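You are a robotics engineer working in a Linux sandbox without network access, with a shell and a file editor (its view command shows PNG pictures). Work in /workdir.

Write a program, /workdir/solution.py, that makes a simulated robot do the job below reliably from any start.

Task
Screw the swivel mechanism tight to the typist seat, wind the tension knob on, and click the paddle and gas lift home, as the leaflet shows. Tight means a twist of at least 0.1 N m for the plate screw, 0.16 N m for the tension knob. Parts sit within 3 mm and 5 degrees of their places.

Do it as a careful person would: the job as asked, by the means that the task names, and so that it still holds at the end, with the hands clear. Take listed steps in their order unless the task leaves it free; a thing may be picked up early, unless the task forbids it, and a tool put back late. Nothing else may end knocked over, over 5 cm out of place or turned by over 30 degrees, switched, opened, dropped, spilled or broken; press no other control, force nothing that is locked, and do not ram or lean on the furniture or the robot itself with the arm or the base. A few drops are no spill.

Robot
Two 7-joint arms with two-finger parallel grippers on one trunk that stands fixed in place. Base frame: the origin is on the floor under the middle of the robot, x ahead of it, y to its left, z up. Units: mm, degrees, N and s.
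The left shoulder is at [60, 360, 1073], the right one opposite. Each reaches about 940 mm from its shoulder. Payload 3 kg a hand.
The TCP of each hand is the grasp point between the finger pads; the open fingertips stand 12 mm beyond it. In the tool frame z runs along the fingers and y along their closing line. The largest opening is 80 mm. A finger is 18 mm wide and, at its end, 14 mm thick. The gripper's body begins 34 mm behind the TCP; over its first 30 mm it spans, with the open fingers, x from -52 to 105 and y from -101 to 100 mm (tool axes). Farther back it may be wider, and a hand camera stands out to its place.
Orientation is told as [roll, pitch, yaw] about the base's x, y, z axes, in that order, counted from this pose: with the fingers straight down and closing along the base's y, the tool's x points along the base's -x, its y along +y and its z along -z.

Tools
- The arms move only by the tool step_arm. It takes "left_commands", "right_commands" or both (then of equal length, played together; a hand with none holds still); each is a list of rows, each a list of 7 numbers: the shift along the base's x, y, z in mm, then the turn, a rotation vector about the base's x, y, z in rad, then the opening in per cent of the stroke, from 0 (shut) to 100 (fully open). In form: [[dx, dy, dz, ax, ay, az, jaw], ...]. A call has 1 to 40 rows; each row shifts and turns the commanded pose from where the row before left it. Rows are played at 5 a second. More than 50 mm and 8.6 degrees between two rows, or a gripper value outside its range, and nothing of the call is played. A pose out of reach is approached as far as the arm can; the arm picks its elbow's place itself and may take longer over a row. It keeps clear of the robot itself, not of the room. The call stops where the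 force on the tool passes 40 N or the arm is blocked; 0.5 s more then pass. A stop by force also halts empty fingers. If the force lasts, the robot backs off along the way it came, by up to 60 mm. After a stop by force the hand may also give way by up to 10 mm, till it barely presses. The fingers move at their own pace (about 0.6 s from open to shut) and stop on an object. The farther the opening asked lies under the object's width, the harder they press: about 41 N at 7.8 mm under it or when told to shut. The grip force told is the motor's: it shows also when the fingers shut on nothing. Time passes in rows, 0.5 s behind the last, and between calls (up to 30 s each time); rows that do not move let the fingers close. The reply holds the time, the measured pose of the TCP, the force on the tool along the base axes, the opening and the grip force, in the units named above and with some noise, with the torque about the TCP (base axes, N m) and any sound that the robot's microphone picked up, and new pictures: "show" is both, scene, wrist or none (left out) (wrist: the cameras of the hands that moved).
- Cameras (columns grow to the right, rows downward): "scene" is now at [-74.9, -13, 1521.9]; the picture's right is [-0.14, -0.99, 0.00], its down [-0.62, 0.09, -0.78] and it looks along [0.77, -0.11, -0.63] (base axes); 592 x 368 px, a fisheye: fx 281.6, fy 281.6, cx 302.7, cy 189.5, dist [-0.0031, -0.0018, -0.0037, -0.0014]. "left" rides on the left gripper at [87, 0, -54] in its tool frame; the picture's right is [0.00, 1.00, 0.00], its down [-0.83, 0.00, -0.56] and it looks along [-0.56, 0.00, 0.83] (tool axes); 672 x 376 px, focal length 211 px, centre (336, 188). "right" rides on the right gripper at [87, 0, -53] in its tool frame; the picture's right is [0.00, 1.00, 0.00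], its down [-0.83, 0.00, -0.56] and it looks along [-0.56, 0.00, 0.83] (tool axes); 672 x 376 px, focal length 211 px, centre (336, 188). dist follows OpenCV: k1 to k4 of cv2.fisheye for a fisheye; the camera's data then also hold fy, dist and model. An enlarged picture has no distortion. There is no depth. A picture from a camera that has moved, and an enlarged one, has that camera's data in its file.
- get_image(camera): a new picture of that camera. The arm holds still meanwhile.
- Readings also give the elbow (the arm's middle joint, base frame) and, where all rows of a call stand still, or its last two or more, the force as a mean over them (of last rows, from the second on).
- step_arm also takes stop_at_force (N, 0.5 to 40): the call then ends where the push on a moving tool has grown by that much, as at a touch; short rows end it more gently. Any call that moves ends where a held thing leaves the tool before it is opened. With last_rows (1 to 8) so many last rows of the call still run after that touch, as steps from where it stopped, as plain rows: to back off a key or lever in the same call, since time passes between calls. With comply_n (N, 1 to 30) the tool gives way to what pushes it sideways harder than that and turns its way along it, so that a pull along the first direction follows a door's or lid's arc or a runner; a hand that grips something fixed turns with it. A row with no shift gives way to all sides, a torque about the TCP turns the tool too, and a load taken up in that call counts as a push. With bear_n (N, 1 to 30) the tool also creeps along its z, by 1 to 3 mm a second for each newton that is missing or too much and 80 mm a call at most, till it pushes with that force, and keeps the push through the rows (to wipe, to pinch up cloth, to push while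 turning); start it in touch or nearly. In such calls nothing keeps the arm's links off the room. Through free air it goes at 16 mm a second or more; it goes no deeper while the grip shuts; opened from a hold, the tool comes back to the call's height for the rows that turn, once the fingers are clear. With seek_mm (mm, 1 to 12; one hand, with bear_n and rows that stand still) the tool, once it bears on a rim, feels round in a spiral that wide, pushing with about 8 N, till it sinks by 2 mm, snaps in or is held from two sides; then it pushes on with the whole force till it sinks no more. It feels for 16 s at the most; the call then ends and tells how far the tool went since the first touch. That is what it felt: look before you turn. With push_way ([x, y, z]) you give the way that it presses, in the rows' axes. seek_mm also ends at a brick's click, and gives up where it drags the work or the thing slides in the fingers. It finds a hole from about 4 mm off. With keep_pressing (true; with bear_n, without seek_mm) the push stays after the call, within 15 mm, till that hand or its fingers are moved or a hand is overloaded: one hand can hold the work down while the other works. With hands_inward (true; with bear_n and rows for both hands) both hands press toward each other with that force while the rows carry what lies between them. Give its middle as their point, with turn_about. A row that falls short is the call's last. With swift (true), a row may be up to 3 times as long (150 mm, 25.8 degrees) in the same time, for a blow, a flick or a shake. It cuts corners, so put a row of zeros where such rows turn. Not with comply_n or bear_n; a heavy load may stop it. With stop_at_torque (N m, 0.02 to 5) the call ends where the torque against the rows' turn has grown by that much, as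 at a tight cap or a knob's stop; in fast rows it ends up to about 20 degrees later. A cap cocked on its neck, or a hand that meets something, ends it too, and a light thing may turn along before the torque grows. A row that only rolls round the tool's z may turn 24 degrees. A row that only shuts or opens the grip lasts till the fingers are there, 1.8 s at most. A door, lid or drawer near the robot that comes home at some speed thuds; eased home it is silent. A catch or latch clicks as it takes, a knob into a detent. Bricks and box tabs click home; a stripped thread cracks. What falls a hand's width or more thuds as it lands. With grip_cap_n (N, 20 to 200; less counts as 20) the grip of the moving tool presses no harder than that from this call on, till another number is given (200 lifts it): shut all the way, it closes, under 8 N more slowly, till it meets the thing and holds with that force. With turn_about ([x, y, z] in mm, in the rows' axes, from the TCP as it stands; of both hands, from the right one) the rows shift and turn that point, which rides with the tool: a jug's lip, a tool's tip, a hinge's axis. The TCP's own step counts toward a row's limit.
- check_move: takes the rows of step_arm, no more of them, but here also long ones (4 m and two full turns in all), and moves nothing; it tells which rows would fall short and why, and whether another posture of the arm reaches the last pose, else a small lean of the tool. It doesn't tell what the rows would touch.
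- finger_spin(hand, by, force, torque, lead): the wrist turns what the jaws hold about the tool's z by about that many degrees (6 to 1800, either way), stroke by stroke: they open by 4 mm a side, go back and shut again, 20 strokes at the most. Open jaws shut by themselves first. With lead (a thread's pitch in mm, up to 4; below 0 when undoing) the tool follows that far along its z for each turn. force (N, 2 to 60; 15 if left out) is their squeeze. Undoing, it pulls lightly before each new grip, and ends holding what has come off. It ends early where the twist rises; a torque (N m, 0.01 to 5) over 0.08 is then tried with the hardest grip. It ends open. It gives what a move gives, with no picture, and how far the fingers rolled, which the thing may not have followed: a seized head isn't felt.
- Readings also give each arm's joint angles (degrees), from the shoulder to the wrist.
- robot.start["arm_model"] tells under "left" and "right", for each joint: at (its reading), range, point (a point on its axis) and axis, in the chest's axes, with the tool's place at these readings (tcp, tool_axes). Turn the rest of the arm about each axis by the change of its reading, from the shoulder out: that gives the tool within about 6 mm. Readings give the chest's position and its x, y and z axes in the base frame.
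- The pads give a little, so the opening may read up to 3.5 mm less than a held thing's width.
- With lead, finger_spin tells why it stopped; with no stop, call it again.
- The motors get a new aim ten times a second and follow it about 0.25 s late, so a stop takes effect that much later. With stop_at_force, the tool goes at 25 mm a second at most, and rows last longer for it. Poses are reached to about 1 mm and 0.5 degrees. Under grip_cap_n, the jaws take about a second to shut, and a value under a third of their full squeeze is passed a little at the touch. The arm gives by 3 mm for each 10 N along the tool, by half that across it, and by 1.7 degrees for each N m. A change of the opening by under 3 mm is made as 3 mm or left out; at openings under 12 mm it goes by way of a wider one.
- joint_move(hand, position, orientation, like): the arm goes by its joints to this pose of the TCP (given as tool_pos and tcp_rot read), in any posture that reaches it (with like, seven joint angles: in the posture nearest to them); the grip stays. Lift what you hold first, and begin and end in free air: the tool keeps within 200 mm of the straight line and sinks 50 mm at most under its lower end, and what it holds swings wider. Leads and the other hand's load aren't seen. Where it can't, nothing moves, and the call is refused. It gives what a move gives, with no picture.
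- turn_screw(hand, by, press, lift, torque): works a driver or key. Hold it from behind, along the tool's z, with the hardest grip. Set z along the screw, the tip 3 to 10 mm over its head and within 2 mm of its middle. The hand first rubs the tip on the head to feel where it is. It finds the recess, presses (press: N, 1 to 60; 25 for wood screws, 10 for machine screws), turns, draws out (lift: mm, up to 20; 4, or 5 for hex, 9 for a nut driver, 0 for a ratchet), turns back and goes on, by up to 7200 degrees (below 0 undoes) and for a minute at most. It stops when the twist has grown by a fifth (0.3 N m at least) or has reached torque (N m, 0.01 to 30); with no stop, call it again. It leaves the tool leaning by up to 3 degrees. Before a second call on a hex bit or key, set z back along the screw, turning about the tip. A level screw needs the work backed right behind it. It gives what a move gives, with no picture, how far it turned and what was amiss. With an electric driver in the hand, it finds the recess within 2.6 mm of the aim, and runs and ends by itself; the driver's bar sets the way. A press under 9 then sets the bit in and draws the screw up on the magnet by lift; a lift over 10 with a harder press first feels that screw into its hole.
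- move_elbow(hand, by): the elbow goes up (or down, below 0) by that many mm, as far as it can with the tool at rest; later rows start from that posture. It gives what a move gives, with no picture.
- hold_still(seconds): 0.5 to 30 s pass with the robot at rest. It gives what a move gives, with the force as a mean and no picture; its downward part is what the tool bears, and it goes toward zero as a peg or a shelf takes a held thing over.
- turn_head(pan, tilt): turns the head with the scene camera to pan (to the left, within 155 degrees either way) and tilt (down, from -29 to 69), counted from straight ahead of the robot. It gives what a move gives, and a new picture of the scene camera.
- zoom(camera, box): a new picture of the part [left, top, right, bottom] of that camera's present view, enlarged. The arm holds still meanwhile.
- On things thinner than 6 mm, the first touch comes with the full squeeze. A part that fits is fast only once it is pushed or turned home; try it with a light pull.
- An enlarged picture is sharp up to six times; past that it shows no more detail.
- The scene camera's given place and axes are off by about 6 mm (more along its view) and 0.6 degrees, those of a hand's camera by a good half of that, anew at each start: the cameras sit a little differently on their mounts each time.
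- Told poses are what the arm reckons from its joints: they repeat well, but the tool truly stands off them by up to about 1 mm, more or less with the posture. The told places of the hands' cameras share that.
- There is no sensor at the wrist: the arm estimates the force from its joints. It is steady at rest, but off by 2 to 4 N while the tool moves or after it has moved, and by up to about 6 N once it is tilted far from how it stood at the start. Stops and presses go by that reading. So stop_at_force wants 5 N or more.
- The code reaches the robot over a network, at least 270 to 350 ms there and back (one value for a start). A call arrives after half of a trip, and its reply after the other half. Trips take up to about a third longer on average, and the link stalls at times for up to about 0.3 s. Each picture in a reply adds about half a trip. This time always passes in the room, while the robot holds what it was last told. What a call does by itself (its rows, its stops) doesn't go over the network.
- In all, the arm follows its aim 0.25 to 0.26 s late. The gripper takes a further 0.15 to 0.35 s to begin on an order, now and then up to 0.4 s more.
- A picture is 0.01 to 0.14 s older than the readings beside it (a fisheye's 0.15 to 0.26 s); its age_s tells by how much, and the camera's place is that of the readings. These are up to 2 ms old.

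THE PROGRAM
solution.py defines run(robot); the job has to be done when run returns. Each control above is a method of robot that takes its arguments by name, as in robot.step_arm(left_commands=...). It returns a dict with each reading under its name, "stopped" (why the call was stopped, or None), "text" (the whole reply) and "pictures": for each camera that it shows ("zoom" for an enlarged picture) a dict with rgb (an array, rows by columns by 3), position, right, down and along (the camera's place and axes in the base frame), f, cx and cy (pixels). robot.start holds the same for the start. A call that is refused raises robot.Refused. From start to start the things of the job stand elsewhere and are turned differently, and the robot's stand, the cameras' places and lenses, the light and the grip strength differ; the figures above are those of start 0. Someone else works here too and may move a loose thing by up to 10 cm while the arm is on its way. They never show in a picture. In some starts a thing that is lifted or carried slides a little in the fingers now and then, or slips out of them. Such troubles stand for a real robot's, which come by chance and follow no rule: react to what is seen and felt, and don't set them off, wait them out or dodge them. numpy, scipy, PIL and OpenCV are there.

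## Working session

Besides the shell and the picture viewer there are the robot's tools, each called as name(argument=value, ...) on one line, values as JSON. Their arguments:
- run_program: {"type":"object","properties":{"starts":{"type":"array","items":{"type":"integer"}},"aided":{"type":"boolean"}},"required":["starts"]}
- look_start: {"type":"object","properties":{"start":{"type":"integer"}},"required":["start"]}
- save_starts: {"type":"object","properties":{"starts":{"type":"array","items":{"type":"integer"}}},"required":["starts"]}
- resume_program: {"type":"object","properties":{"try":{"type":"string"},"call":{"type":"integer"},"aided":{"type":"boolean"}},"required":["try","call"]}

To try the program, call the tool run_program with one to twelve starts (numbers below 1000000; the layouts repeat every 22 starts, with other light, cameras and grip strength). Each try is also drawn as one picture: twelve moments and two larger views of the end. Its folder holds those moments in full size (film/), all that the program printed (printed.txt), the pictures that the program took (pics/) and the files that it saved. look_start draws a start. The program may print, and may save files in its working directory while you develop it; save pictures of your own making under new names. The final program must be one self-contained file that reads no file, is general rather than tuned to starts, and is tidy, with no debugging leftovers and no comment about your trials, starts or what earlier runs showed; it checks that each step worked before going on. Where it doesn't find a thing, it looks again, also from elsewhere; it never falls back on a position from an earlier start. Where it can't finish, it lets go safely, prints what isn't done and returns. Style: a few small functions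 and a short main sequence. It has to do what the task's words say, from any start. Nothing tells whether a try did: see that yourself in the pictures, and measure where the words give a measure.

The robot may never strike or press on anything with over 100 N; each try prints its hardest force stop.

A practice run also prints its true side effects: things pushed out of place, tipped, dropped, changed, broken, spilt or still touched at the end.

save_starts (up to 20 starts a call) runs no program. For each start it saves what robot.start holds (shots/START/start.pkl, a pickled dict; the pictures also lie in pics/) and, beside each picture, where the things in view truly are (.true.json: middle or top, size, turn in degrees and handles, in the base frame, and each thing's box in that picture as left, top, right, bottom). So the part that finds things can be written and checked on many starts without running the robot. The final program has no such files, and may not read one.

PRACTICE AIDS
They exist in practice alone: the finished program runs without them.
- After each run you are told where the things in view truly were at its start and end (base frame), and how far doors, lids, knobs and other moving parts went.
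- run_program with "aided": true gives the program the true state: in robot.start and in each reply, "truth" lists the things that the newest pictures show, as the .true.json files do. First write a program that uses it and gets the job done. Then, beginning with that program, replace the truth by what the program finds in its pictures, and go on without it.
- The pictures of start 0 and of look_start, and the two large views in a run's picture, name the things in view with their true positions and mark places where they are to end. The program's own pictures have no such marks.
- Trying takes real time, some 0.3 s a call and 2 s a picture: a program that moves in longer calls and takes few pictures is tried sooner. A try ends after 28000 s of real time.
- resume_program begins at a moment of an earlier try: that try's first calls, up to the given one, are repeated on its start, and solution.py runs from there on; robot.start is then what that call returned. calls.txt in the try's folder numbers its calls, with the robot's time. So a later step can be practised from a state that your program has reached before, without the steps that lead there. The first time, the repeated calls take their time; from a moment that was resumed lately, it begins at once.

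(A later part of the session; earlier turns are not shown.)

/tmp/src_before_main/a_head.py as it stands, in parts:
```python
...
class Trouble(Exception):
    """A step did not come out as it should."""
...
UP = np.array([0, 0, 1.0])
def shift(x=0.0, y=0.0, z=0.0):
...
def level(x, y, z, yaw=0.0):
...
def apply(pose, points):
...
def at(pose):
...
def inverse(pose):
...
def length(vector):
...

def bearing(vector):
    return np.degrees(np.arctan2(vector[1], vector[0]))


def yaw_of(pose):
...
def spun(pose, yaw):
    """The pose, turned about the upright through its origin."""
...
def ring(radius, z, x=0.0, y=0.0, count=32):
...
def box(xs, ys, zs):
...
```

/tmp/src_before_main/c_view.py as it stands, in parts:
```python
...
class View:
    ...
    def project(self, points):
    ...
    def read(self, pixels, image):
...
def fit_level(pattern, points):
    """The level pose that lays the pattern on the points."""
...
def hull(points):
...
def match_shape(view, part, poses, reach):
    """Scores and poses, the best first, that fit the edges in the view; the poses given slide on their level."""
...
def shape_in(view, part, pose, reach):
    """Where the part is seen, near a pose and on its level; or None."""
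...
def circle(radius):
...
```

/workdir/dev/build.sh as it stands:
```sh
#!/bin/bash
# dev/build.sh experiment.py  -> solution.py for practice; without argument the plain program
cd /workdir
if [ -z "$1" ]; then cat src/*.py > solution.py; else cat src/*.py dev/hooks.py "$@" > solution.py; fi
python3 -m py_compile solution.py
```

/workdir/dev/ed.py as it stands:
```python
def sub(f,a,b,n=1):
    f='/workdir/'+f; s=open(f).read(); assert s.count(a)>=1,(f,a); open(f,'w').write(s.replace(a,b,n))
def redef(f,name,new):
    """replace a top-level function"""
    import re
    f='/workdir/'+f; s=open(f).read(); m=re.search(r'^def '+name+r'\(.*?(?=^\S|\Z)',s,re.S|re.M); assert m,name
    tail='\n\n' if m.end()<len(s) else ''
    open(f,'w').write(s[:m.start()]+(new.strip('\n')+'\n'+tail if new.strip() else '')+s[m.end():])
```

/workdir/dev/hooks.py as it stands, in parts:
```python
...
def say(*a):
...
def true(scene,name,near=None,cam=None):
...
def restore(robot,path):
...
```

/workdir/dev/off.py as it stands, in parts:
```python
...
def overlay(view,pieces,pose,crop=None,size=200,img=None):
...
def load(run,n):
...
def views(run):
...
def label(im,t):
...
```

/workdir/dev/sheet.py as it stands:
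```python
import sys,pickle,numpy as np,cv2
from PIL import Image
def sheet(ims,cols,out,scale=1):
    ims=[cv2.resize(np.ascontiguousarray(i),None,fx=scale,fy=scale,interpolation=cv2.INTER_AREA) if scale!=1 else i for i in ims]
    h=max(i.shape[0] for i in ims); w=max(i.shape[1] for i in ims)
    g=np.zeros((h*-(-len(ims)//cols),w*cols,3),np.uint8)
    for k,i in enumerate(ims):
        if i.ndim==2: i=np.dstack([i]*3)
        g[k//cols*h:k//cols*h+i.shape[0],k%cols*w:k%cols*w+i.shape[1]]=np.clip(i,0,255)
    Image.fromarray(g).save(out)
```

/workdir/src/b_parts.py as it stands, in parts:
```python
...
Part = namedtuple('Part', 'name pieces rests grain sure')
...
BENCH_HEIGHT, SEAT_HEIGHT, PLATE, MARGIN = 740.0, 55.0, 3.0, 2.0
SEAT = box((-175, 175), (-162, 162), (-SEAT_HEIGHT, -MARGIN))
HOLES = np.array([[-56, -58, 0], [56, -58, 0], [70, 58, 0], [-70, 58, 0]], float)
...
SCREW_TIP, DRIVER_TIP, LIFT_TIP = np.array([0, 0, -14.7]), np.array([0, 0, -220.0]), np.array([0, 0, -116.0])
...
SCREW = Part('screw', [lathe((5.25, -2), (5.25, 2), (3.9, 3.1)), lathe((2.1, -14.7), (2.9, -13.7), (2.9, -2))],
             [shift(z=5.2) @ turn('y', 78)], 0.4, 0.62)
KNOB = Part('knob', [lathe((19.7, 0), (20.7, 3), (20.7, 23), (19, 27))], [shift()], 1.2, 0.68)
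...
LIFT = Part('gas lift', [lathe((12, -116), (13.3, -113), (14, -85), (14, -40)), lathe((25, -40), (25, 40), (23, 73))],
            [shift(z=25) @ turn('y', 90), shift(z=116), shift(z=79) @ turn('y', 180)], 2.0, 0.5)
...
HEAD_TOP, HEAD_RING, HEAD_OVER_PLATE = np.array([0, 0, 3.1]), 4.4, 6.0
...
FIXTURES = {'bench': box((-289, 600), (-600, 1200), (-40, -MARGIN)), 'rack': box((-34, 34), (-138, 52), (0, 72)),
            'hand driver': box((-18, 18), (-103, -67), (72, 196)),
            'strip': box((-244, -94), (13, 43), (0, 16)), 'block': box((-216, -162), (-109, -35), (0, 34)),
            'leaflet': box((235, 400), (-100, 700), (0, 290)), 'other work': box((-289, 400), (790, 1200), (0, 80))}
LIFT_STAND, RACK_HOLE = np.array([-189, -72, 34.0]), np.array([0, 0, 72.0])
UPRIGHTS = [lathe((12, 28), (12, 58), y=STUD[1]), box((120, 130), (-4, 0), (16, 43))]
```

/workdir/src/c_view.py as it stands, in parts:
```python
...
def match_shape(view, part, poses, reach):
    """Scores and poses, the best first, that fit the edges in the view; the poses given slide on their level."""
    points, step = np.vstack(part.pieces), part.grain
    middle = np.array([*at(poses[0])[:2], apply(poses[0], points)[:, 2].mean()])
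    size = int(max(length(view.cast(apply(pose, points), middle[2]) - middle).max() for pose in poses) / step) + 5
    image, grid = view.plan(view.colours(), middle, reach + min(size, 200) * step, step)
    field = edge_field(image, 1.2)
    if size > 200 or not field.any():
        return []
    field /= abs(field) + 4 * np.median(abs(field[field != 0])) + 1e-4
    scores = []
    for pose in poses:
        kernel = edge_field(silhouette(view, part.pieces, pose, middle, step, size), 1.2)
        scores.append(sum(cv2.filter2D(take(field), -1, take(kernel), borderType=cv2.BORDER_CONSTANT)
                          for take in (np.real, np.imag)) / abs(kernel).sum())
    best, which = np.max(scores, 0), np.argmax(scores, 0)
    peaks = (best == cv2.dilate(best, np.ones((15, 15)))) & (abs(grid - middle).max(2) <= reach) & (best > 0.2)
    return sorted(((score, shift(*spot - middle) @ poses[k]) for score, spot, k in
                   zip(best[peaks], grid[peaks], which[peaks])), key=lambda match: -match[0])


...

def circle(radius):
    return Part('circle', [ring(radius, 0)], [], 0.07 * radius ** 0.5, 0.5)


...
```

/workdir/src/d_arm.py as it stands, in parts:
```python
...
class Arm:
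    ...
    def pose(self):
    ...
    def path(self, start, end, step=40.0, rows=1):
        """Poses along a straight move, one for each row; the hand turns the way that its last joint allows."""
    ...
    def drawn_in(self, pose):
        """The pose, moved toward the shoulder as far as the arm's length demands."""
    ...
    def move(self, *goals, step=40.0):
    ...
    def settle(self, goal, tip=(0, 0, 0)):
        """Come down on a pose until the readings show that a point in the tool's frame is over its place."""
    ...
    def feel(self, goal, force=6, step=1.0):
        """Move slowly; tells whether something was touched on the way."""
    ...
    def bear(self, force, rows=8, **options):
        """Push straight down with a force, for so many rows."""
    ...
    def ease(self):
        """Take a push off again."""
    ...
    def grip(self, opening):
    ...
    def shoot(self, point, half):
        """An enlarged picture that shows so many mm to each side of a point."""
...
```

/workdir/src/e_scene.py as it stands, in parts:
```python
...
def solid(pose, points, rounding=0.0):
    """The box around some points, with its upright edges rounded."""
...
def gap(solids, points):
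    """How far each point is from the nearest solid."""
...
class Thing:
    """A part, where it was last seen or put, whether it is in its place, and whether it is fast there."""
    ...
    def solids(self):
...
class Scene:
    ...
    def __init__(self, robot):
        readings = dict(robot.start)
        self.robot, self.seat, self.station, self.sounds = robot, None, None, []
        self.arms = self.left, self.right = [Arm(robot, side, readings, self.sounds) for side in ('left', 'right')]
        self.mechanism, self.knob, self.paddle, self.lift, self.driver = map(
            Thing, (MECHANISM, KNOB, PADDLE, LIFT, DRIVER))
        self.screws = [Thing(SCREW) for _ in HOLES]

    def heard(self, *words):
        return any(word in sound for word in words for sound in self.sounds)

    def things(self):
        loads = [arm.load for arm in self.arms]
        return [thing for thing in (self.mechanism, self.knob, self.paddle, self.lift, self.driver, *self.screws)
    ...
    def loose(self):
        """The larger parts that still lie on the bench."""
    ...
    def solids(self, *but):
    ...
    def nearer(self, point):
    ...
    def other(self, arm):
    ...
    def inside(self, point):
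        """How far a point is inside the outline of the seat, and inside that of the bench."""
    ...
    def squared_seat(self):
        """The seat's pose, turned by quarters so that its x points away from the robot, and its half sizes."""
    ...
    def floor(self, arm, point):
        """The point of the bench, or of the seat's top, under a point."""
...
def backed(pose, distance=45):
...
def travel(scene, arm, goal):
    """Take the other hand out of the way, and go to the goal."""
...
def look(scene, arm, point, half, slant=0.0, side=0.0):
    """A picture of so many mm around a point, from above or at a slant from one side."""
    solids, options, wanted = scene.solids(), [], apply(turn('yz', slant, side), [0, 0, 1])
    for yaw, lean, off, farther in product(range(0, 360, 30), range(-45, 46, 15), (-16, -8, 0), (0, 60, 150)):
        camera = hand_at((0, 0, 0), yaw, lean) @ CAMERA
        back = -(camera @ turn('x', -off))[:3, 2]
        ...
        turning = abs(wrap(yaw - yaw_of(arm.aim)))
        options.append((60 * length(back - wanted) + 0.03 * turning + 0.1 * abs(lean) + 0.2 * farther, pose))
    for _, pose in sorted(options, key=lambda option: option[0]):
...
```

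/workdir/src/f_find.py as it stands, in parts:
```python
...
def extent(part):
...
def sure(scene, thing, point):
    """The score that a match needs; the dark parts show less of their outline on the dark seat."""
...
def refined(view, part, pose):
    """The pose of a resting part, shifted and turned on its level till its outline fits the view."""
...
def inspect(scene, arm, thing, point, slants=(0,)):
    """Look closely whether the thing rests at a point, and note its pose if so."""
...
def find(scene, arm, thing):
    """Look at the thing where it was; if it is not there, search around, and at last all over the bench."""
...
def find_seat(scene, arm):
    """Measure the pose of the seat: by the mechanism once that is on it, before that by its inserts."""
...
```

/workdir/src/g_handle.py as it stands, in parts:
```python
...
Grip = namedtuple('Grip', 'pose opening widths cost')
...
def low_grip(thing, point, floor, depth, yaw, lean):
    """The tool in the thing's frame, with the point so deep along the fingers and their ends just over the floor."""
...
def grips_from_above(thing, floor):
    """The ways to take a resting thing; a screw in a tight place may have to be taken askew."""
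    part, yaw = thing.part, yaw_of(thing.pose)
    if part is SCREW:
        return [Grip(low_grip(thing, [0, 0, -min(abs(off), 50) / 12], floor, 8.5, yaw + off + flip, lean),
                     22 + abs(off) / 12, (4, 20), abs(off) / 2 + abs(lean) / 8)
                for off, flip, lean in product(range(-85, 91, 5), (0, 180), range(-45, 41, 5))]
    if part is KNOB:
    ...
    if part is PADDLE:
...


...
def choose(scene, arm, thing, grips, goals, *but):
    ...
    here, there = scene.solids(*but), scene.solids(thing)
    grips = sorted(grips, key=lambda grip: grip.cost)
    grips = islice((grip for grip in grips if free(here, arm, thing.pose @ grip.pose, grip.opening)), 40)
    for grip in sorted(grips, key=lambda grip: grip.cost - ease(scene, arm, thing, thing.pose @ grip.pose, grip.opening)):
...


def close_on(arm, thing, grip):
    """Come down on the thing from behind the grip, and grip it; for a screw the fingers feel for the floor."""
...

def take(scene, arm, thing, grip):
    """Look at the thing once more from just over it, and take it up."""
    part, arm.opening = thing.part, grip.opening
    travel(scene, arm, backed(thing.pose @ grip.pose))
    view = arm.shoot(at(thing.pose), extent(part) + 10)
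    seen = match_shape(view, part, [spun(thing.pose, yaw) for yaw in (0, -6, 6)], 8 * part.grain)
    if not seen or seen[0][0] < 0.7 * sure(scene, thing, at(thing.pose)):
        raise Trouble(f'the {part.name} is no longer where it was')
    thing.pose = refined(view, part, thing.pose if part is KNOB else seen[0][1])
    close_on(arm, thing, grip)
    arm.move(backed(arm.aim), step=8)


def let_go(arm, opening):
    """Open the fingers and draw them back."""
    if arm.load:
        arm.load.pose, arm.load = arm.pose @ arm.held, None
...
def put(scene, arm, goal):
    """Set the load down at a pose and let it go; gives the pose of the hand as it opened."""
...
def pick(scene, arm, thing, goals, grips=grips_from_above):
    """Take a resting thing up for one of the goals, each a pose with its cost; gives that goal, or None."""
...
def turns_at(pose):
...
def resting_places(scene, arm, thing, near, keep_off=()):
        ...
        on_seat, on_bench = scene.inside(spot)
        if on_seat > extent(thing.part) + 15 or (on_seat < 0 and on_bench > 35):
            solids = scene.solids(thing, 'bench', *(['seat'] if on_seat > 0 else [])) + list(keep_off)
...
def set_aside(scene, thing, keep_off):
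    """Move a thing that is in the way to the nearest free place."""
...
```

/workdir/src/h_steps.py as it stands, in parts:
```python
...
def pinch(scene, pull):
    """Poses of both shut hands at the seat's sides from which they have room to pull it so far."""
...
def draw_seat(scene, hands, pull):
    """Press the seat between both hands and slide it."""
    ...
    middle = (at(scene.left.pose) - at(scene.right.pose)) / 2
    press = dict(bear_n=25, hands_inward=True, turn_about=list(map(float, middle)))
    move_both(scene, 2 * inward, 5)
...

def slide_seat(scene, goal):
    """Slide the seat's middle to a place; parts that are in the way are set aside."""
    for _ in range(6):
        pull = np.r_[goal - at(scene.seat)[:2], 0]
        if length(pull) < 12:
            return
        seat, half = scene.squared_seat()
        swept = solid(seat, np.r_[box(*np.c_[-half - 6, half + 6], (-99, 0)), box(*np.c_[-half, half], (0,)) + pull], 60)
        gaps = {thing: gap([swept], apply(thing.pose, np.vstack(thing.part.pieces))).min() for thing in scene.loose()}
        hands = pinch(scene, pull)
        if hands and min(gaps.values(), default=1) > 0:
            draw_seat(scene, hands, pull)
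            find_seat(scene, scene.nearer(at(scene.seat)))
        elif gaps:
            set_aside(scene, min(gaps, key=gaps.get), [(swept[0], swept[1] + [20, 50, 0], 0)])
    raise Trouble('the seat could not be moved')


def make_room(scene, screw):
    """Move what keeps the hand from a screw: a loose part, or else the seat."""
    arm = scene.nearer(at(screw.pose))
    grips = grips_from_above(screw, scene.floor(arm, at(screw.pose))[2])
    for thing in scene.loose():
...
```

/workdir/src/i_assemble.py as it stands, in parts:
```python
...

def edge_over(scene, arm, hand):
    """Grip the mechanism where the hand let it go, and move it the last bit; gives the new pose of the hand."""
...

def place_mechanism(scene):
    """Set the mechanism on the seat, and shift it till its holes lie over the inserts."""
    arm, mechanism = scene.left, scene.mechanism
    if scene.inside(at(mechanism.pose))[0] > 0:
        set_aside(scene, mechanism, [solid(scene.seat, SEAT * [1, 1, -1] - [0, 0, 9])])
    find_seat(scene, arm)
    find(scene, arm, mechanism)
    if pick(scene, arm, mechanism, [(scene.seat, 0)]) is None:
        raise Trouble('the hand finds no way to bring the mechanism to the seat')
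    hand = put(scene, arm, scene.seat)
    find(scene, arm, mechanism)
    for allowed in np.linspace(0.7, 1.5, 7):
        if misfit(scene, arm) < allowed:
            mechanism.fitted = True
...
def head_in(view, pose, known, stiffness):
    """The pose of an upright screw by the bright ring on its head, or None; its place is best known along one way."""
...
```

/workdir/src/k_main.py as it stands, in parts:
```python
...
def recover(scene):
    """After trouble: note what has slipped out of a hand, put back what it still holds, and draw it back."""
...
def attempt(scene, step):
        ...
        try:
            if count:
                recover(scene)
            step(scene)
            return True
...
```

View /workdir/my/a.png

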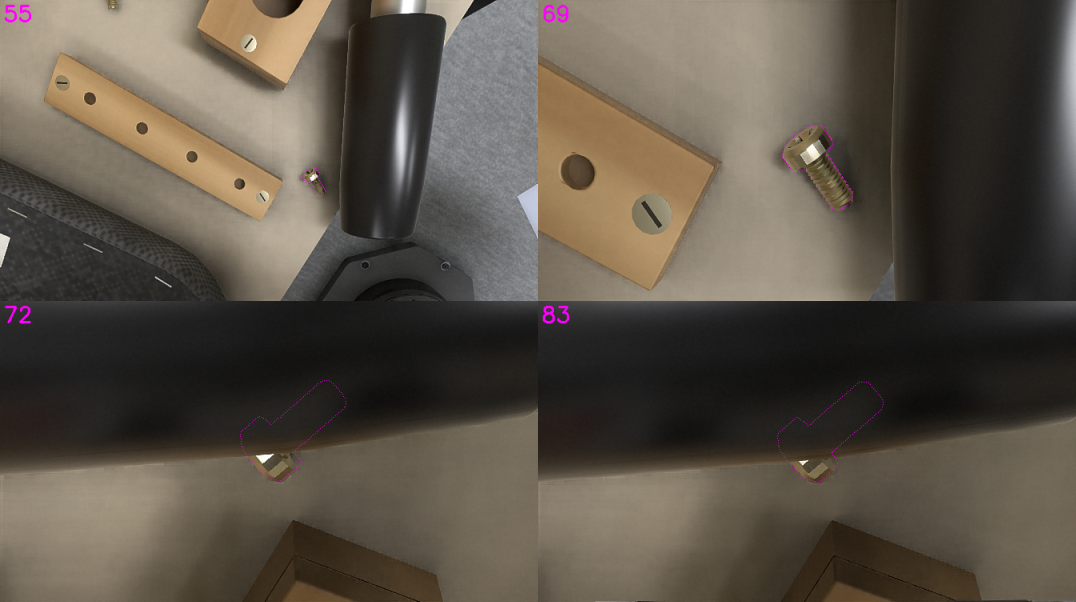

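```bash
cd /workdir; cat > /tmp/a.py <<'E'
exec(open('/workdir/dev/off.py').read())
def sc(v,r,p,reach): return [(round(float(s),2),(at(q)-p)[:2].round(1).tolist()) for s,q in match_shape(v,circle(r),[shift(*p)],reach)[:2]]
v=load('042_start2',375); p=np.array([723.8,-31.3,797.7])
for r,z in ((5.25,8),(5.25,6),(4.2,0)): print('head',r,z,sc(v,r,p+z*UP,10))
for run,n in (('042_start0',353),('042_start0',378),('042_start2',296),('042_start3',209),('042_start0',411)):
    v=load(run,n); p=np.array(v.e['point']); print('empty',n,sc(v,5.25,p+8*UP,10))
E
python3 /tmp/a.py; grep -n "lift" runs/042_start3/printed.txt | cut -c1-170;  sed -n 191,240p runs/042_start3/printed.txt | cut -c1-200
```

```text
head 5.25 8 [(0.89, [0.6, 0.4]), (0.21, [-10.0, -7.4])]
head 5.25 6 [(0.85, [0.7, 0.3])]
head 4.2 0 [(0.53, [2.2, 1.5]), (0.52, [-0.4, -1.0])]
empty 353 [(0.28, [-0.9, -2.0]), (0.28, [-0.2, 0.9])]
empty 378 [(0.27, [1.2, 0.9]), (0.27, [1.7, -1.8])]
empty 296 [(0.27, [-2.3, 1.5]), (0.27, [0.7, 1.4])]
empty 209 [(0.3, [1.7, 0.4]), (0.29, [0.3, -1.2])]
empty 411 [(0.28, [1.4, -0.1]), (0.27, [-0.9, -1.2])]
10: inspect 53 gas lift False [ 756.7 -385.5  855.7] [([718.0, -408.0, 837.0], -176.0, 0)]
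11: inspect 55 gas lift True [ 694.2 -425.3  855.7] y-2.5 [([718.0, -408.0, 837.0], -176.0, 0)]
238: inspect 690 gas lift True [ 732.  -401.   855.7] y10.7 [([718.0, -408.0, 837.0], -176.0, 0)]
241:TROUBLE # 695 take < pick < sink_lift < fit_lift
242:fit_lift: the gas lift is no longer where it was
244: inspect 699 gas lift True [ 713.1 -412.9  855.7] y3.6 [([718.0, -408.0, 837.0], -176.0, 0)]
248: take right gas lift [ 717.9 -410.   855.7] y-1.7 lean [0. 0.] cost 0.0 w 46.2 # 708
249:   feel sink_lift # 711 False [ 0.1 -0.1 -0.2] [ 1.6 -0.5 -4.1]
250:   bear sink_lift 10 [ 677.9  -88.1 1004.8] [ 1.2 -2.   4.5]
254:  top gas lift right 5.1 [([678.0, -86.0, 924.0], -144.0, 0)]
260:CHECKPOINT fit_lift call 725 clock 1888.4
 inspect 580 mechanism True [651.7 -84.2 794.7] y-96.9 [([649.0, -107.0, 825.0], -97.0, 0)]
seat right [651.6 -84.4 794.7] y-96.9 [([651.0, -83.0, 767.0], -97.0, 0)]
 inspect 583 knob True [847.8 160.1 739.9] y-12.3 [([847.0, 159.0, 754.0], -132.0, 0)]
   feel close_on # 587 False [-0.2 -0.3 -0.1] [ 0.4 -0.2  0.3]
 take left knob [848.4 159.8 739.9] y-13.9 lean [  5. -14.] cost 7.5 w 39.6 # 590
   feel put # 592 False [-0.4  0.7  0.4] [ 1.2 -2.3  0.6]
   feel put # 600 False [-0.4  0.1 -0.3] [ 0.1 -1.3 -0.7]
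 carried True left knob # 602
 inspect 604 knob True [564.6 156.5 739.9] y-11.6 [([564.0, 156.0, 754.0], 139.0, 0)]
   feel close_on # 608 False [ 0.6  0.1 -0.5] [ 1.8 -1.5  0.1]
 take left knob [564.5 156.5 739.9] y-12.8 lean [-0.  0.] cost 0.0 w 39.6 # 611
   shape circle 613 [0.1 1.9 0. ] [0.93, 0.32]
   shape circle 615 [0.2 1.9 0. ] [0.92, 0.29]
  sight [ 0.   1.8 -0.3]
   feel slip_on # 624 True [-0.1 -0.2 19.7] [-0.3 -0.1 -0.4]
   #625 finger_spin > fingers rolled: 980.0 | strokes: 6
   #626 finger_spin > fingers rolled: 900.0 | strokes: 6
   #627 finger_spin > fingers rolled: 287.0 | strokes: 4 | stopped: the twist at the wrist rose to the torque asked for
   feel touch_top # 632 True [ 0.2 -0.7 15.4] [ 0.3 -1.7  1.6]
  top knob right 0.4 [([610.0, -78.0, 855.0], 104.0, 0)]
CHECKPOINT wind_knob call 635 clock 1642.4
 inspect 637 mechanism True [651.5 -84.2 794.7] y-96.8 [([648.0, -107.0, 825.0], -97.0, 0)]
seat right [651.4 -84.4 794.7] y-96.8 [([651.0, -83.0, 767.0], -97.0, 0)]
 inspect 640 paddle True [865.1 253.9 739.9] y-100.2 [([895.0, 248.0, 750.0], -10.0, 0)]
TROUBLE # 643 take < pick < fetch < slip_on < fit_paddle
fit_paddle: the paddle is no longer where it was
 RECOVERED # 645
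 inspect 648 mechanism True [651.4 -84.1 794.7] y-96.8 [([648.0, -107.0, 825.0], -97.0, 0)]
seat right [651.3 -84.4 794.7] y-96.8 [([651.0, -83.0, 767.0], -97.0, 0)]
 inspect 653 paddle False [865.1 253.9 739.9] [([865.0, 168.0, 750.0], -25.0, 0)]
 inspect 657 paddle True [837.3 181.8 739.9] y-115.3 [([865.0, 168.0, 750.0], -25.0, 0)]
   feel close_on # 661 False [-0.6  0.3 -0.5] [ 2.1 -1.5  0. ]
 take left paddle [837.3 182.3 739.9] y-115.3 lean [ -7. -14.] cost 7.0 w 18.0 # 664
   shape tab 666 [0.2 1.7 0. ] [0.92, 0.39]
   shape tab 668 [0.3 2.  0. ] [0.54, 0.43]
  sight [ 0.2  1.4 -0.5]
   feel slip_on # 674 True [ 0.5  0.4 16.9] [ 2.3 -0.5 -1.3]
   bear fit_paddle 10 [ 635.4 -206.2  838.6] [-1.1  1.3 10.2]
   bear ease 2 [ 635.2 -206.1  838.7] [ 2.1 -1.7  0.7]
   feel touch_top # 681 True [ 0.4  0.9 15.2] [ 0.7 -0.7  2.2]
  top paddle right 0.2 [([631.0, -237.0, 833.0], -97.0, 0)]
   bear press_home 15 [ 635.8 -204.6  854.4] [-4.2 -2.1 14.6]
   bear press_home 22 [ 635.8 -204.3  854.3] [-4.5 -2.4 22.1]
   #685 step_arm > heard: snap
   bear press_home 30 [ 635.8 -204.4  853.6] [-9.4 -3.9 30.5]
   bear ease 2 [ 635.6 -204.6  853.7] [ 1.8 -0.6  1.5]
CHECKPOINT fit_paddle call 688 clock 1796.8
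 inspect 690 gas lift True [ 732.  -401.   855.7] y10.7 [([718.0, -408.0, 837.0], -176.0, 0)]
 inspect 692 mechanism True [651.6 -84.3 794.7] y-96.7 [([649.0, -107.0, 825.0], -97.0, 0)]
seat right [651.5 -84.5 794.7] y-96.7 [([651.0, -83.0, 767.0], -97.0, 0)]
```

```bash
cd /workdir; cat > /tmp/a.py <<'E'
exec(open('/workdir/dev/off.py').read())
ims=[]
for n in (51,53,55,690,699):
    v=load('042_start3',n); p=np.array(v.e['point']); pose=shift(*p)@LIFT.rests[1]
    print(n,at(v.pose),p)
    for reach in (44 if n!=51 else 280,30,15,15):
        m=match_shape(v,LIFT,[pose],reach)
        print('   ',[(round(float(s),2),at(q).round(1)) for s,q in m[:3]])
        if m: pose=m[0][1]
    print('  ->',at(refined(v,LIFT,pose)))
    ims.append(label(overlay(v,LIFT.pieces,shift(718,-408,855.7)),n))
sheet(ims,3,'/workdir/my/a.png',.65)
E
python3 /tmp/a.py
```

```text
51 [ 629.95 -486.6  1160.97] [ 633.74 -464.48  739.7 ]
    [(0.84, array([ 757.7, -384.5,  855.7])), (0.63, array([ 619.7, -452.5,  855.7])), (0.4, array([ 373.7, -536.5,  855.7]))]
    [(0.49, array([ 727.7, -396.5,  855.7]))]
    [(0.52, array([ 730.7, -395.5,  855.7]))]
    [(0.51, array([ 729.7, -396.5,  855.7]))]
  -> [ 726.03 -401.81  855.7 ]
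53 [ 753.05 -402.6  1071.97] [ 756.74 -385.48  739.7 ]
    []
    []
    []
    []
  -> [ 752.13 -382.96  855.7 ]
55 [ 738.85 -404.5  1071.87] [ 742.74 -387.48  739.7 ]
    [(0.79, array([ 698.7, -427.5,  855.7]))]
    []
    []
    []
  -> [ 694.02 -425.83  855.7 ]
690 [ 676.31 -422.88 1071.05] [ 694.2  -425.28  739.7 ]
    [(0.88, array([ 734.2, -399.3,  855.7]))]
    [(0.52, array([ 704.2, -419.3,  855.7]))]
    []
    []
  -> [ 704.64 -420.01  855.7 ]
699 [ 748.08 -404.78 1071.08] [ 732.   -400.98  739.7 ]
    [(0.84, array([ 708. , -417. ,  855.7]))]
    [(0.56, array([ 726. , -405. ,  855.7])), (0.22, array([ 680. , -395. ,  855.7]))]
    [(0.82, array([ 711. , -414. ,  855.7]))]
    [(0.62, array([ 722. , -407. ,  855.7]))]
  -> [ 717.67 -410.05  855.7 ]
```

View /workdir/my/a.png

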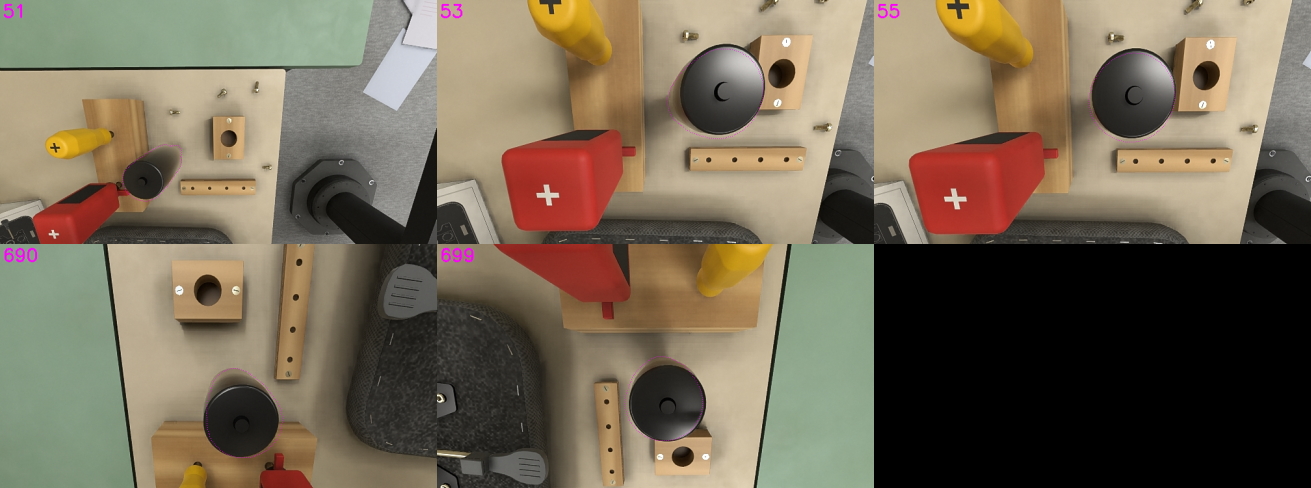

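```bash
cd /workdir; cp -r src /tmp/src_042; cat > /tmp/p.py <<'E'
import sys; sys.path.insert(0,'/workdir/dev')
from ed import *
# template level
sub('src/c_view.py','''    middle = np.array([*at(poses[0])[:2], apply(poses[0], points)[:, 2].mean()])
''','''    placed = apply(poses[0], points)
    middle = np.array([*at(poses[0])[:2], placed[hull(view.project(placed)), 2].mean()])
''')
sub('src/c_view.py','''def circle(radius):
    return Part('circle', [ring(radius, 0)], [], 0.07 * radius ** 0.5, 0.5)''','''def circle(radius, sure=0.5):
    return Part('circle', [ring(radius, 0)], [], 0.07 * radius ** 0.5, sure)''')
# variety
sub('src/e_scene.py','''        self.screws = [Thing(SCREW) for _ in HOLES]
''','''        self.screws = [Thing(SCREW) for _ in HOLES]
        self.retrying, self.chance = False, np.random.default_rng(0)

    def whim(self):
        """A small cost by chance, so that a step that is begun anew tries other grips and other views."""
        return self.chance.uniform(0, 7) * self.retrying
''')
sub('src/e_scene.py','''        options.append((60 * length(back - wanted) + 0.03 * turning + 0.1 * abs(lean) + 0.2 * farther, pose))''',
'''        cost = 60 * length(back - wanted) + 0.03 * turning + 0.1 * abs(lean) + 0.2 * farther
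        options.append((cost + scene.whim(), pose))''')
sub('src/g_handle.py','''    grips = sorted(grips, key=lambda grip: grip.cost)
''','''    grips = sorted((grip._replace(cost=grip.cost + scene.whim()) for grip in grips), key=lambda grip: grip.cost)
''')
sub('src/k_main.py','''        try:
            if count:
                recover(scene)''','''        try:
            scene.retrying = count > 0
            if scene.retrying:
                recover(scene)''')
redef('src/f_find.py','matches','''
def possible(scene, view, thing, pose):
    """Whether the thing could be seen at the pose: it is not hidden there, nor is another of its kind known there."""
    twins = [other for other in scene.things() if other.part is thing.part and other is not thing]
    line = np.linspace(at(pose) + 4 * UP, at(view.pose), 40)
    return gap(scene.solids(thing), line).min() > 0 and max(scene.inside(at(pose))) > -3 \\
        and all(length(at(pose) - at(twin.pose)) > 14 for twin in twins)


def matches(scene, arm, view, thing, near, reach):
    """Scores and poses, the best first, at which the thing may rest on the level of a point."""
    part, found = thing.part, []
    for rest in part.rests:
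        round_one = rest[2, 2] ** 2 > 0.99 and part in (KNOB, LIFT)
        poses = [level(*near, yaw) @ rest for yaw in range(0, 360, 360 if round_one else 6)]
        found += [(score, pose) for score, pose in match_shape(view, part, poses, reach)[:12]
                  if abs(scene.floor(arm, at(pose))[2] - near[2]) < 9 and possible(scene, view, thing, pose)]
    return sorted(found, key=lambda match: -match[0])
''')
sub('src/f_find.py','''gap(scene.solids(missing[0]), at(pose)) > 0.5 \\''','''possible(scene, view, missing[0], pose) \\''')
redef('src/g_handle.py','take','''
def take(scene, arm, thing, grip):
    """Look at the thing once more from just behind the grip, or from above if it is hidden there; take it up."""
    part, was, arm.opening = thing.part, thing.pose, grip.opening
    travel(scene, arm, backed(was @ grip.pose))
    view = arm.shoot(at(was), extent(part) + 10)
    seen = match_shape(view, part, [spun(was, yaw) for yaw in (0, -6, 6)], 8 * part.grain)
    if seen and seen[0][0] > 0.7 * sure(scene, thing, at(was)):
        thing.pose = refined(view, part, was if part is KNOB else seen[0][1])
    elif inspect(scene, arm, thing, at(was)) and apart(thing.pose, was, np.vstack(part.pieces)) < 6:
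        travel(scene, arm, backed(thing.pose @ grip.pose))
    else:
        raise Trouble(f'the {part.name} is no longer where it was')
    close_on(arm, thing, grip)
    arm.move(backed(arm.aim), step=8)
''')
sub('src/a_head.py','''def bearing(vector):''','''def apart(first, second, points):
    """How far the points move at the most from one pose to the other."""
    return length(apply(first, points) - apply(second, points)).max()


def bearing(vector):''')
sub('src/g_handle.py','''(on_seat < 0 and on_bench > 35)''','''(on_seat < 0 and on_bench > np.clip(extent(thing.part), 35, 85))''')
sub('src/g_handle.py','''        return [Grip(low_grip(thing, [0, 0, -min(abs(off), 50) / 12], floor, 8.5, yaw + off + flip, lean),
                     22 + abs(off) / 12, (4, 20), abs(off) / 2 + abs(lean) / 8)
                for off, flip, lean in product(range(-85, 91, 5), (0, 180), range(-45, 41, 5))]''',
'''        rises = (0, PLATE + MARGIN) if floor > BENCH_HEIGHT + SEAT_HEIGHT / 2 else (0,)
        return [Grip(low_grip(thing, [0, 0, -min(abs(off), 50) / 12], floor + rise, 8.5, yaw + off + flip, lean),
                     22 + abs(off) / 12, (4, 20), abs(off) / 2 + abs(lean) / 8 + 3 * rise)
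                for off, flip, lean, rise in product(range(-85, 91, 5), (0, 180), range(-45, 41, 5), rises)]''')
sub('src/g_handle.py','''a screw in a tight place may have to be taken askew."""''','''a screw may have to be taken askew, or from the plate."""''')
# sliding the seat
sub('src/h_steps.py','''    press = dict(bear_n=25, hands_inward''','''    press = dict(bear_n=25 if pull[0] else 8, hands_inward''')
redef('src/h_steps.py','slide_seat','''
def slide_seat(scene, goal):
    """Slide the seat's middle to a place, along one axis at a time; parts that are in the way are set aside."""
    fixed = apply(scene.station, np.vstack([FIXTURES[name] for name in ('rack', 'strip', 'block')]))
    for _ in range(8):
        pull = np.r_[goal - at(scene.seat)[:2], 0]
        pull *= abs(pull) == abs(pull).max()
        if length(pull) < 12:
            return
        seat, half = scene.squared_seat()
        swept = solid(seat, np.r_[box(*np.c_[-half - 6, half + 6], (-99, 0)), box(*np.c_[-half, half], (0,)) + pull], 60)
        if scene.inside(goal)[1] < SAFE_ON_BENCH or gap([swept], fixed).min() < -6:
            break
        gaps = {thing: gap([swept], apply(thing.pose, np.vstack(thing.part.pieces))).min() for thing in scene.loose()}
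        hands = pinch(scene, pull)
        if hands and min(gaps.values(), default=1) > 0:
            draw_seat(scene, hands, pull)
            find_seat(scene, scene.nearer(at(scene.seat)))
        elif gaps:
            set_aside(scene, min(gaps, key=gaps.get), [(swept[0], swept[1] + [20, 50, 0], 0)])
    raise Trouble('the seat could not be moved')
''')
sub('src/b_parts.py','''LIFT_STAND, RACK_HOLE =''','''SAFE_ON_BENCH = 85.0
LIFT_STAND, RACK_HOLE =''')
sub('src/h_steps.py','''    arm = scene.nearer(at(screw.pose))
    grips = grips_from_above(screw''','''    if scene.inside(at(screw.pose))[0] > 0:
        raise Trouble('a screw lies on the seat where no hand can take it')
    arm = scene.nearer(at(screw.pose))
    grips = grips_from_above(screw''')
E
python3 /tmp/p.py; cat > /tmp/a.py <<'E'
exec(open('/workdir/dev/off.py').read())
for n in (51,53,55,690,699):
    v=load('042_start3',n); p=np.array(v.e['point']); pose=shift(*p)@LIFT.rests[1]
    m=match_shape(v,LIFT,[pose],44 if n!=51 else 280)
    print(n,[(round(float(s),2),at(q).round(1)) for s,q in m[:3]], m and at(refined(v,LIFT,m[0][1])))
E
python3 /tmp/a.py
```

```text
51 [(0.8, array([ 719.7, -408.5,  855.7])), (0.6, array([ 623.7, -456.5,  855.7])), (0.4, array([ 843.7, -344.5,  855.7]))] [ 717.07 -410.33  855.7 ]
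53 [(0.58, array([ 716.7, -411.5,  855.7]))] [ 717.43 -410.23  855.7 ]
55 [(0.59, array([ 716.7, -411.5,  855.7])), (0.21, array([ 778.7, -365.5,  855.7]))] [ 717.59 -410.25  855.7 ]
690 [(0.79, array([ 718.2, -409.3,  855.7])), (0.24, array([ 692.2, -453.3,  855.7]))] [ 717.51 -410.22  855.7 ]
699 [(0.64, array([ 718. , -411. ,  855.7]))] [ 717.63 -410.05  855.7 ]
```

```bash
cd /workdir; cat > /tmp/p.py <<'E'
import sys; sys.path.insert(0,'/workdir/dev')
from ed import *
f='src/i_assemble.py'
redef(f,'misfit','''
def peer(scene, arm, k):
    """Look straight down at a hole of the plate.

    Gives whether a screw is in it, and where the hole and the insert's bore are seen (or None), on the seat's level.
    A screw's head stands for both.
    """
    foot = apply(scene.mechanism.pose, HOLES[k])
    view = look(scene, arm, foot + PLATE * UP, 14)

    def seen(shape, near, height, reach):
        point = shape_in(view, shape, shift(*near + height * UP), reach)
        return None if point is None else point - height * UP
    head = seen(circle(5.25, 0.55), foot, PLATE + HEAD_OVER_PLATE + 2, 10)
    if head is not None:
        return True, head, head
    hole = seen(circle(4.2), foot, PLATE, 5)
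    return False, hole, None if hole is None else seen(circle(2.8, 0.4), hole, -6, 3)


def misfit(scene, arm):
    """Measure plate and seat through the holes; gives how far a hole is from its insert at the worst."""
    _, holes, bores = zip(*(peer(scene, arm, k) for k in range(len(HOLES))))
    if any(hole is None for hole in holes):
        raise Trouble('a hole of the mechanism was not seen')
    plate = scene.mechanism.pose = fit_level(HOLES, np.array(holes))
    pairs = [each for each in zip(HOLES, holes, bores) if each[2] is not None]
    if len(pairs) < 3 or apart(plate, scene.seat, HOLES) > 4.5:
        return np.inf
    pattern, holes, bores = np.swapaxes(pairs, 0, 1)
    scene.seat = fit_level(pattern, bores) @ inverse(fit_level(pattern, holes)) @ plate
    return apart(plate, scene.seat, HOLES)
''')
redef(f,'edge_over','''
def align(scene, arm, hand):
    """Grip the mechanism again at a pose of the hand and edge it over, till its holes lie over the inserts."""
    find(scene, arm, scene.mechanism)
    for allowed in np.linspace(1.0, 1.5, 7):
        if misfit(scene, arm) < allowed:
            scene.hold = inverse(scene.mechanism.pose) @ hand
            return
        arm.opening = 60
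        travel(scene, arm, backed(hand))
        arm.move(shift(z=4) @ hand, step=8)
        arm.settle(hand)
        arm.grip(0)
        arm.settle(scene.seat @ inverse(scene.mechanism.pose) @ arm.pose)
        hand, scene.mechanism.pose = arm.pose, scene.seat
        let_go(arm, 60)
    raise Trouble('the holes of the mechanism did not come over the inserts')
''')
redef(f,'place_mechanism','''
def place_mechanism(scene):
    """Set the mechanism on the seat; after a try that failed it is first taken off again."""
    arm, mechanism = scene.left, scene.mechanism
    find(scene, arm, mechanism)
    if scene.inside(at(mechanism.pose))[0] > 0:
        set_aside(scene, mechanism, [solid(scene.seat, SEAT * [1, 1, -1] - [0, 0, 9])])
    find_seat(scene, arm)
    if pick(scene, arm, mechanism, [(scene.seat, 0)]) is None:
        raise Trouble('the hand finds no way to bring the mechanism to the seat')
    align(scene, arm, put(scene, arm, scene.seat))
    mechanism.fitted = True
''')
sub('src/e_scene.py','self.robot, self.seat, self.station, self.sounds = robot, None, None, []','self.robot, self.seat, self.station, self.hold, self.sounds = robot, None, None, None, []')
E
python3 /tmp/p.py
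cat > dev/e19.py <<'E'
def probe(scene, arm, screw, k, tests):
    hole = apply(scene.mechanism.pose, HOLES[k] + PLATE * UP)
    occ,h,b=peer(scene,arm,k); off=(b-h)
    say('peer',k,occ,h-hole,off)
    find(scene, arm, screw)
    goal = pick(scene, arm, screw, turns_at(shift(*hole - SCREW_TIP - 4.5 * UP)), level_grips)
    hand=goal @ inverse(arm.held)
    travel(scene, arm, arm.drawn_in(shift(z=40) @ hand))
    hole=shape_in(arm.shoot(hole,16),circle(4.2),shift(*hole),8)+0.6*off
    def inhand():
        seen = head_in(arm.shoot(at(arm.pose @ arm.held), 14), arm.pose @ arm.held, arm.pose[:3, 0], 0.1)
        say('   true',true(scene,'screw',at(seen)))
        return inverse(arm.pose) @ seen
    arm.held=inhand(); say('held',at(arm.held))
    hand = level(*hole - SCREW_TIP, yaw_of(goal)) @ inverse(arm.held)
    for dx,dy,seek in tests:
        aim=hand@shift(dx,dy)
        arm.settle(shift(z=3) @ aim, apply(arm.held, SCREW_TIP))
        arm.feel(shift(z=-11) @ aim)
        depth=hand[2,3]-arm.pose[2,3]
        say('PROBE',dx,dy,'depth',round(depth,1),at(inverse(hand)@arm.pose))
        if depth<7 and seek:
            r=arm.bear(8,**({'seek_mm':seek} if seek>0 else {})); arm.ease()
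            depth=hand[2,3]-arm.pose[2,3]
            say('  SEEK depth',round(depth,1),at(inverse(hand)@arm.pose))
        inhand()
        if depth>7: break
        arm.move(shift(z=depth+3)@arm.pose,step=3)
    let_go(arm,22)
    screw.pose=shift(*hole+6*UP)
    occ,h,b=peer(scene,arm,k); say('after',occ,h-hole,true(scene,'screw',hole))
def run(robot):
    scene=restore(robot,'/workdir/runs/042_start3/ck_place_mechanism.pkl'); scene.retrying=False
    arm=scene.right
    find_seat(scene,arm)
    screws=sorted(scene.screws,key=lambda s:s.pose[1,3]); ks=np.argsort(apply(scene.seat,HOLES)[:,1])
    T=[[(2.5,0,0),(-2.5,0,0),(0,2.5,0),(0,-2.5,0),(1.7,0,0),(-1.7,0,0),(0,1.7,0),(0,-1.7,0),(1,0,0),(0,0,0)],
       [(2.0,0,2),(0,0,0)],[(0,2.0,2),(0,0,0)],[(-1.5,-1,-1),(-1.5,-1,3),(0,0,0)]]
    for s,k,t in zip(screws,ks,T):
        try: probe(scene,arm,s,k,t)
        except Trouble as e: say('TROUBLE',e); recover(scene)
    say(misfit(scene,scene.left))
E
dev/build.sh dev/e19.py
```

```text
(no output)
```

resume_program(try="042_start3", call=332, aided=true)

```text
start 3: the program crashed; ended at 1169 s after 182 calls; force stops 0; side effects: none; picture: runs/043_start3/film.png
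truly, at the start (base frame, mm): typist seat middle [768.0, -82.0, 767.0], turned -94.0 degrees; swivel mechanism middle [678.0, 225.0, 770.0], turned -172.0 degrees; plate screw middle [539.0, -375.0, 744.0], turned -49.0 degrees; plate screw middle [567.0, -521.0, 744.0], turned -149.0 degrees; plate screw middle [714.0, -480.0, 744.0], turned -130.0 degrees; tension knob middle [847.0, 159.0, 754.0], turned -132.0 degrees; lever paddle middle [895.0, 248.0, 750.0], turned -10.0 degrees; short gas lift middle [718.0, -408.0, 837.0], turned -176.0 degrees; electric cross screwdriver middle [805.0, -362.0, 899.0], turned -90.0 degrees; cross screwdriver middle [805.0, -447.0, 841.0], turned -90.0 degrees; way bar (green end pushed in: it drives in; red: o middle [800.0, -362.0, 848.0], slid to 5.0 (shut -5.0, open 5.0)
truly, at the end (base frame, mm): typist seat middle [657.0, -83.0, 767.0], turned -94.0 degrees; swivel mechanism middle [654.0, -106.0, 825.0], turned -94.0 degrees; plate screw middle [595.0, -134.0, 798.0], turned 179.0 degrees; plate screw middle [604.0, -23.0, 798.0], turned -109.0 degrees; plate screw middle [721.0, -18.0, 798.0], turned -131.0 degrees; tension knob middle [847.0, 159.0, 754.0], turned -132.0 degrees; lever paddle middle [895.0, 248.0, 750.0], turned -10.0 degrees; short gas lift middle [718.0, -408.0, 837.0], turned -176.0 degrees; way bar (green end pushed in: it drives in; red: o middle [800.0, -362.0, 848.0], slid to 5.0 (shut -5.0, open 5.0); electric cross screwdriver middle [805.0, -362.0, 899.0], turned -90.0 degrees; leaflet middle [1080.0, -87.0, 873.0], turned -83.0 degrees; fibre washer middle [701.0, 440.0, 757.0], turned -90.0 degrees
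truly, parts that move: way bar (green end pushed in: it drives in; red: o slides from -5 (shut) to 5 (open) mm: 5 at the start, 5 to 5 on the way, 5 at the end
peer 0 False [ 0.5  1.5 -3. ] [-0.5 -0.9  0. ]
 inspect 456 screw True [525.6 -33.  799.9] y172.9 [([532.0, -32.0, 799.0], -60.0, 78)]
   feel close_on # 460 False [-0.5 -0.2 -0.3] [-0.5  0.   0. ]
   feel close_on # 461 True [-0.4  0.4  2.8] [ 0.3 -1.5  1.6]
 take right screw [526.4 -33.  799.9] y170.9 lean [-11. -71.] cost -72.0 w 9.6 # 464
   shape circle 466 [0.6 1.8 0. ] [0.97, 0.36]
   head 467 (array([ 0.1,  0.7, -0.8]), array([ 3.1, -3.3]))
   true [([605.0, -23.0, 841.0], -105.0, 1)]
held [-5.3  0.7  9.1]
   feel probe # 474 True [0.8 0.4 4.2] [-0.1 -1.9  1.2]
PROBE 0 2.0 depth 6.9 [0.6 1.6 6.8]
   #475 step_arm > the right tool went since the first touch: [-0.5, -0.2, -0.3]
   bear probe 8 [603.3 -29.3 811.8] [ 2.3 -0.7  7.2]
   bear ease 2 [603.3 -29.3 811.8] [4.6 0.2 1.6]
  SEEK depth 8.8 [1.3 2.4 8.6]
   head 477 (array([ -3.9, -10.1,  -3.5]), array([-1.9, -5. ]))
   true [([603.0, -22.0, 798.0], -108.0, 0)]
after True [-1.8 -1.  -3. ] [([603.0, -22.0, 798.0], -108.0, 0)]
   shape circle 483 None [0.29, 0.27]
peer 3 False [-0.4 -0.4 -3. ] [-1.4  0.2  0. ]
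 inspect 485 screw True [530.    6.5 799.9] y-164.6 [([536.0, 9.0, 799.0], 67.0, 78)]
   feel close_on # 489 False [1.5 0.2 0.4] [-1.1 -1.1  0.3]
   feel close_on # 490 False [-0.3  1.   2.5] [-0.5 -1.6  5.1]
 take right screw [530.8   6.7 799.9] y-164.7 lean [ 19. -70.] cost -72.0 w 9.6 # 494
   shape circle 496 [-0.3 -0.3  0. ] [0.93, 0.29]
   head 497 (array([-0.4, -0.7,  0. ]), array([-0.8, -0.6]))
   true [([721.0, -18.0, 842.0], -149.0, 1)]
held [-4.9 -0.7  8.2]
   feel probe # 500 True [-0.  -0.   1.9] [ 2.2  0.7 -0.8]
PROBE -1.5 -1 depth 8.9 [-0.6 -0.9  9. ]
   head 501 (array([-0.9, -0.1,  1.4]), array([0.4, 0.5]))
   true [([720.0, -18.0, 799.0], -130.0, 0)]
after True [ 0.5 -0.5 -3. ] [([721.0, -18.0, 798.0], -131.0, 0)]
   shape circle 512 None [0.47, 0.33]
   shape circle 512 None [0.43, 0.3]
Traceback (most recent call last):
  File "solution.py", line 1782, in run
    say(misfit(scene,scene.left))
        ~~~~~~^^^^^^^^^^^^^^^^^^
  File "solution.py", line 1695, in g
    r=f(*a,**k); after(r,*a,**k); return r
  File "solution.py", line 1263, in misfit
    raise Trouble('a hole of the mechanism was not seen')
<run_path>.Trouble: a hole of the mechanism was not seen
```

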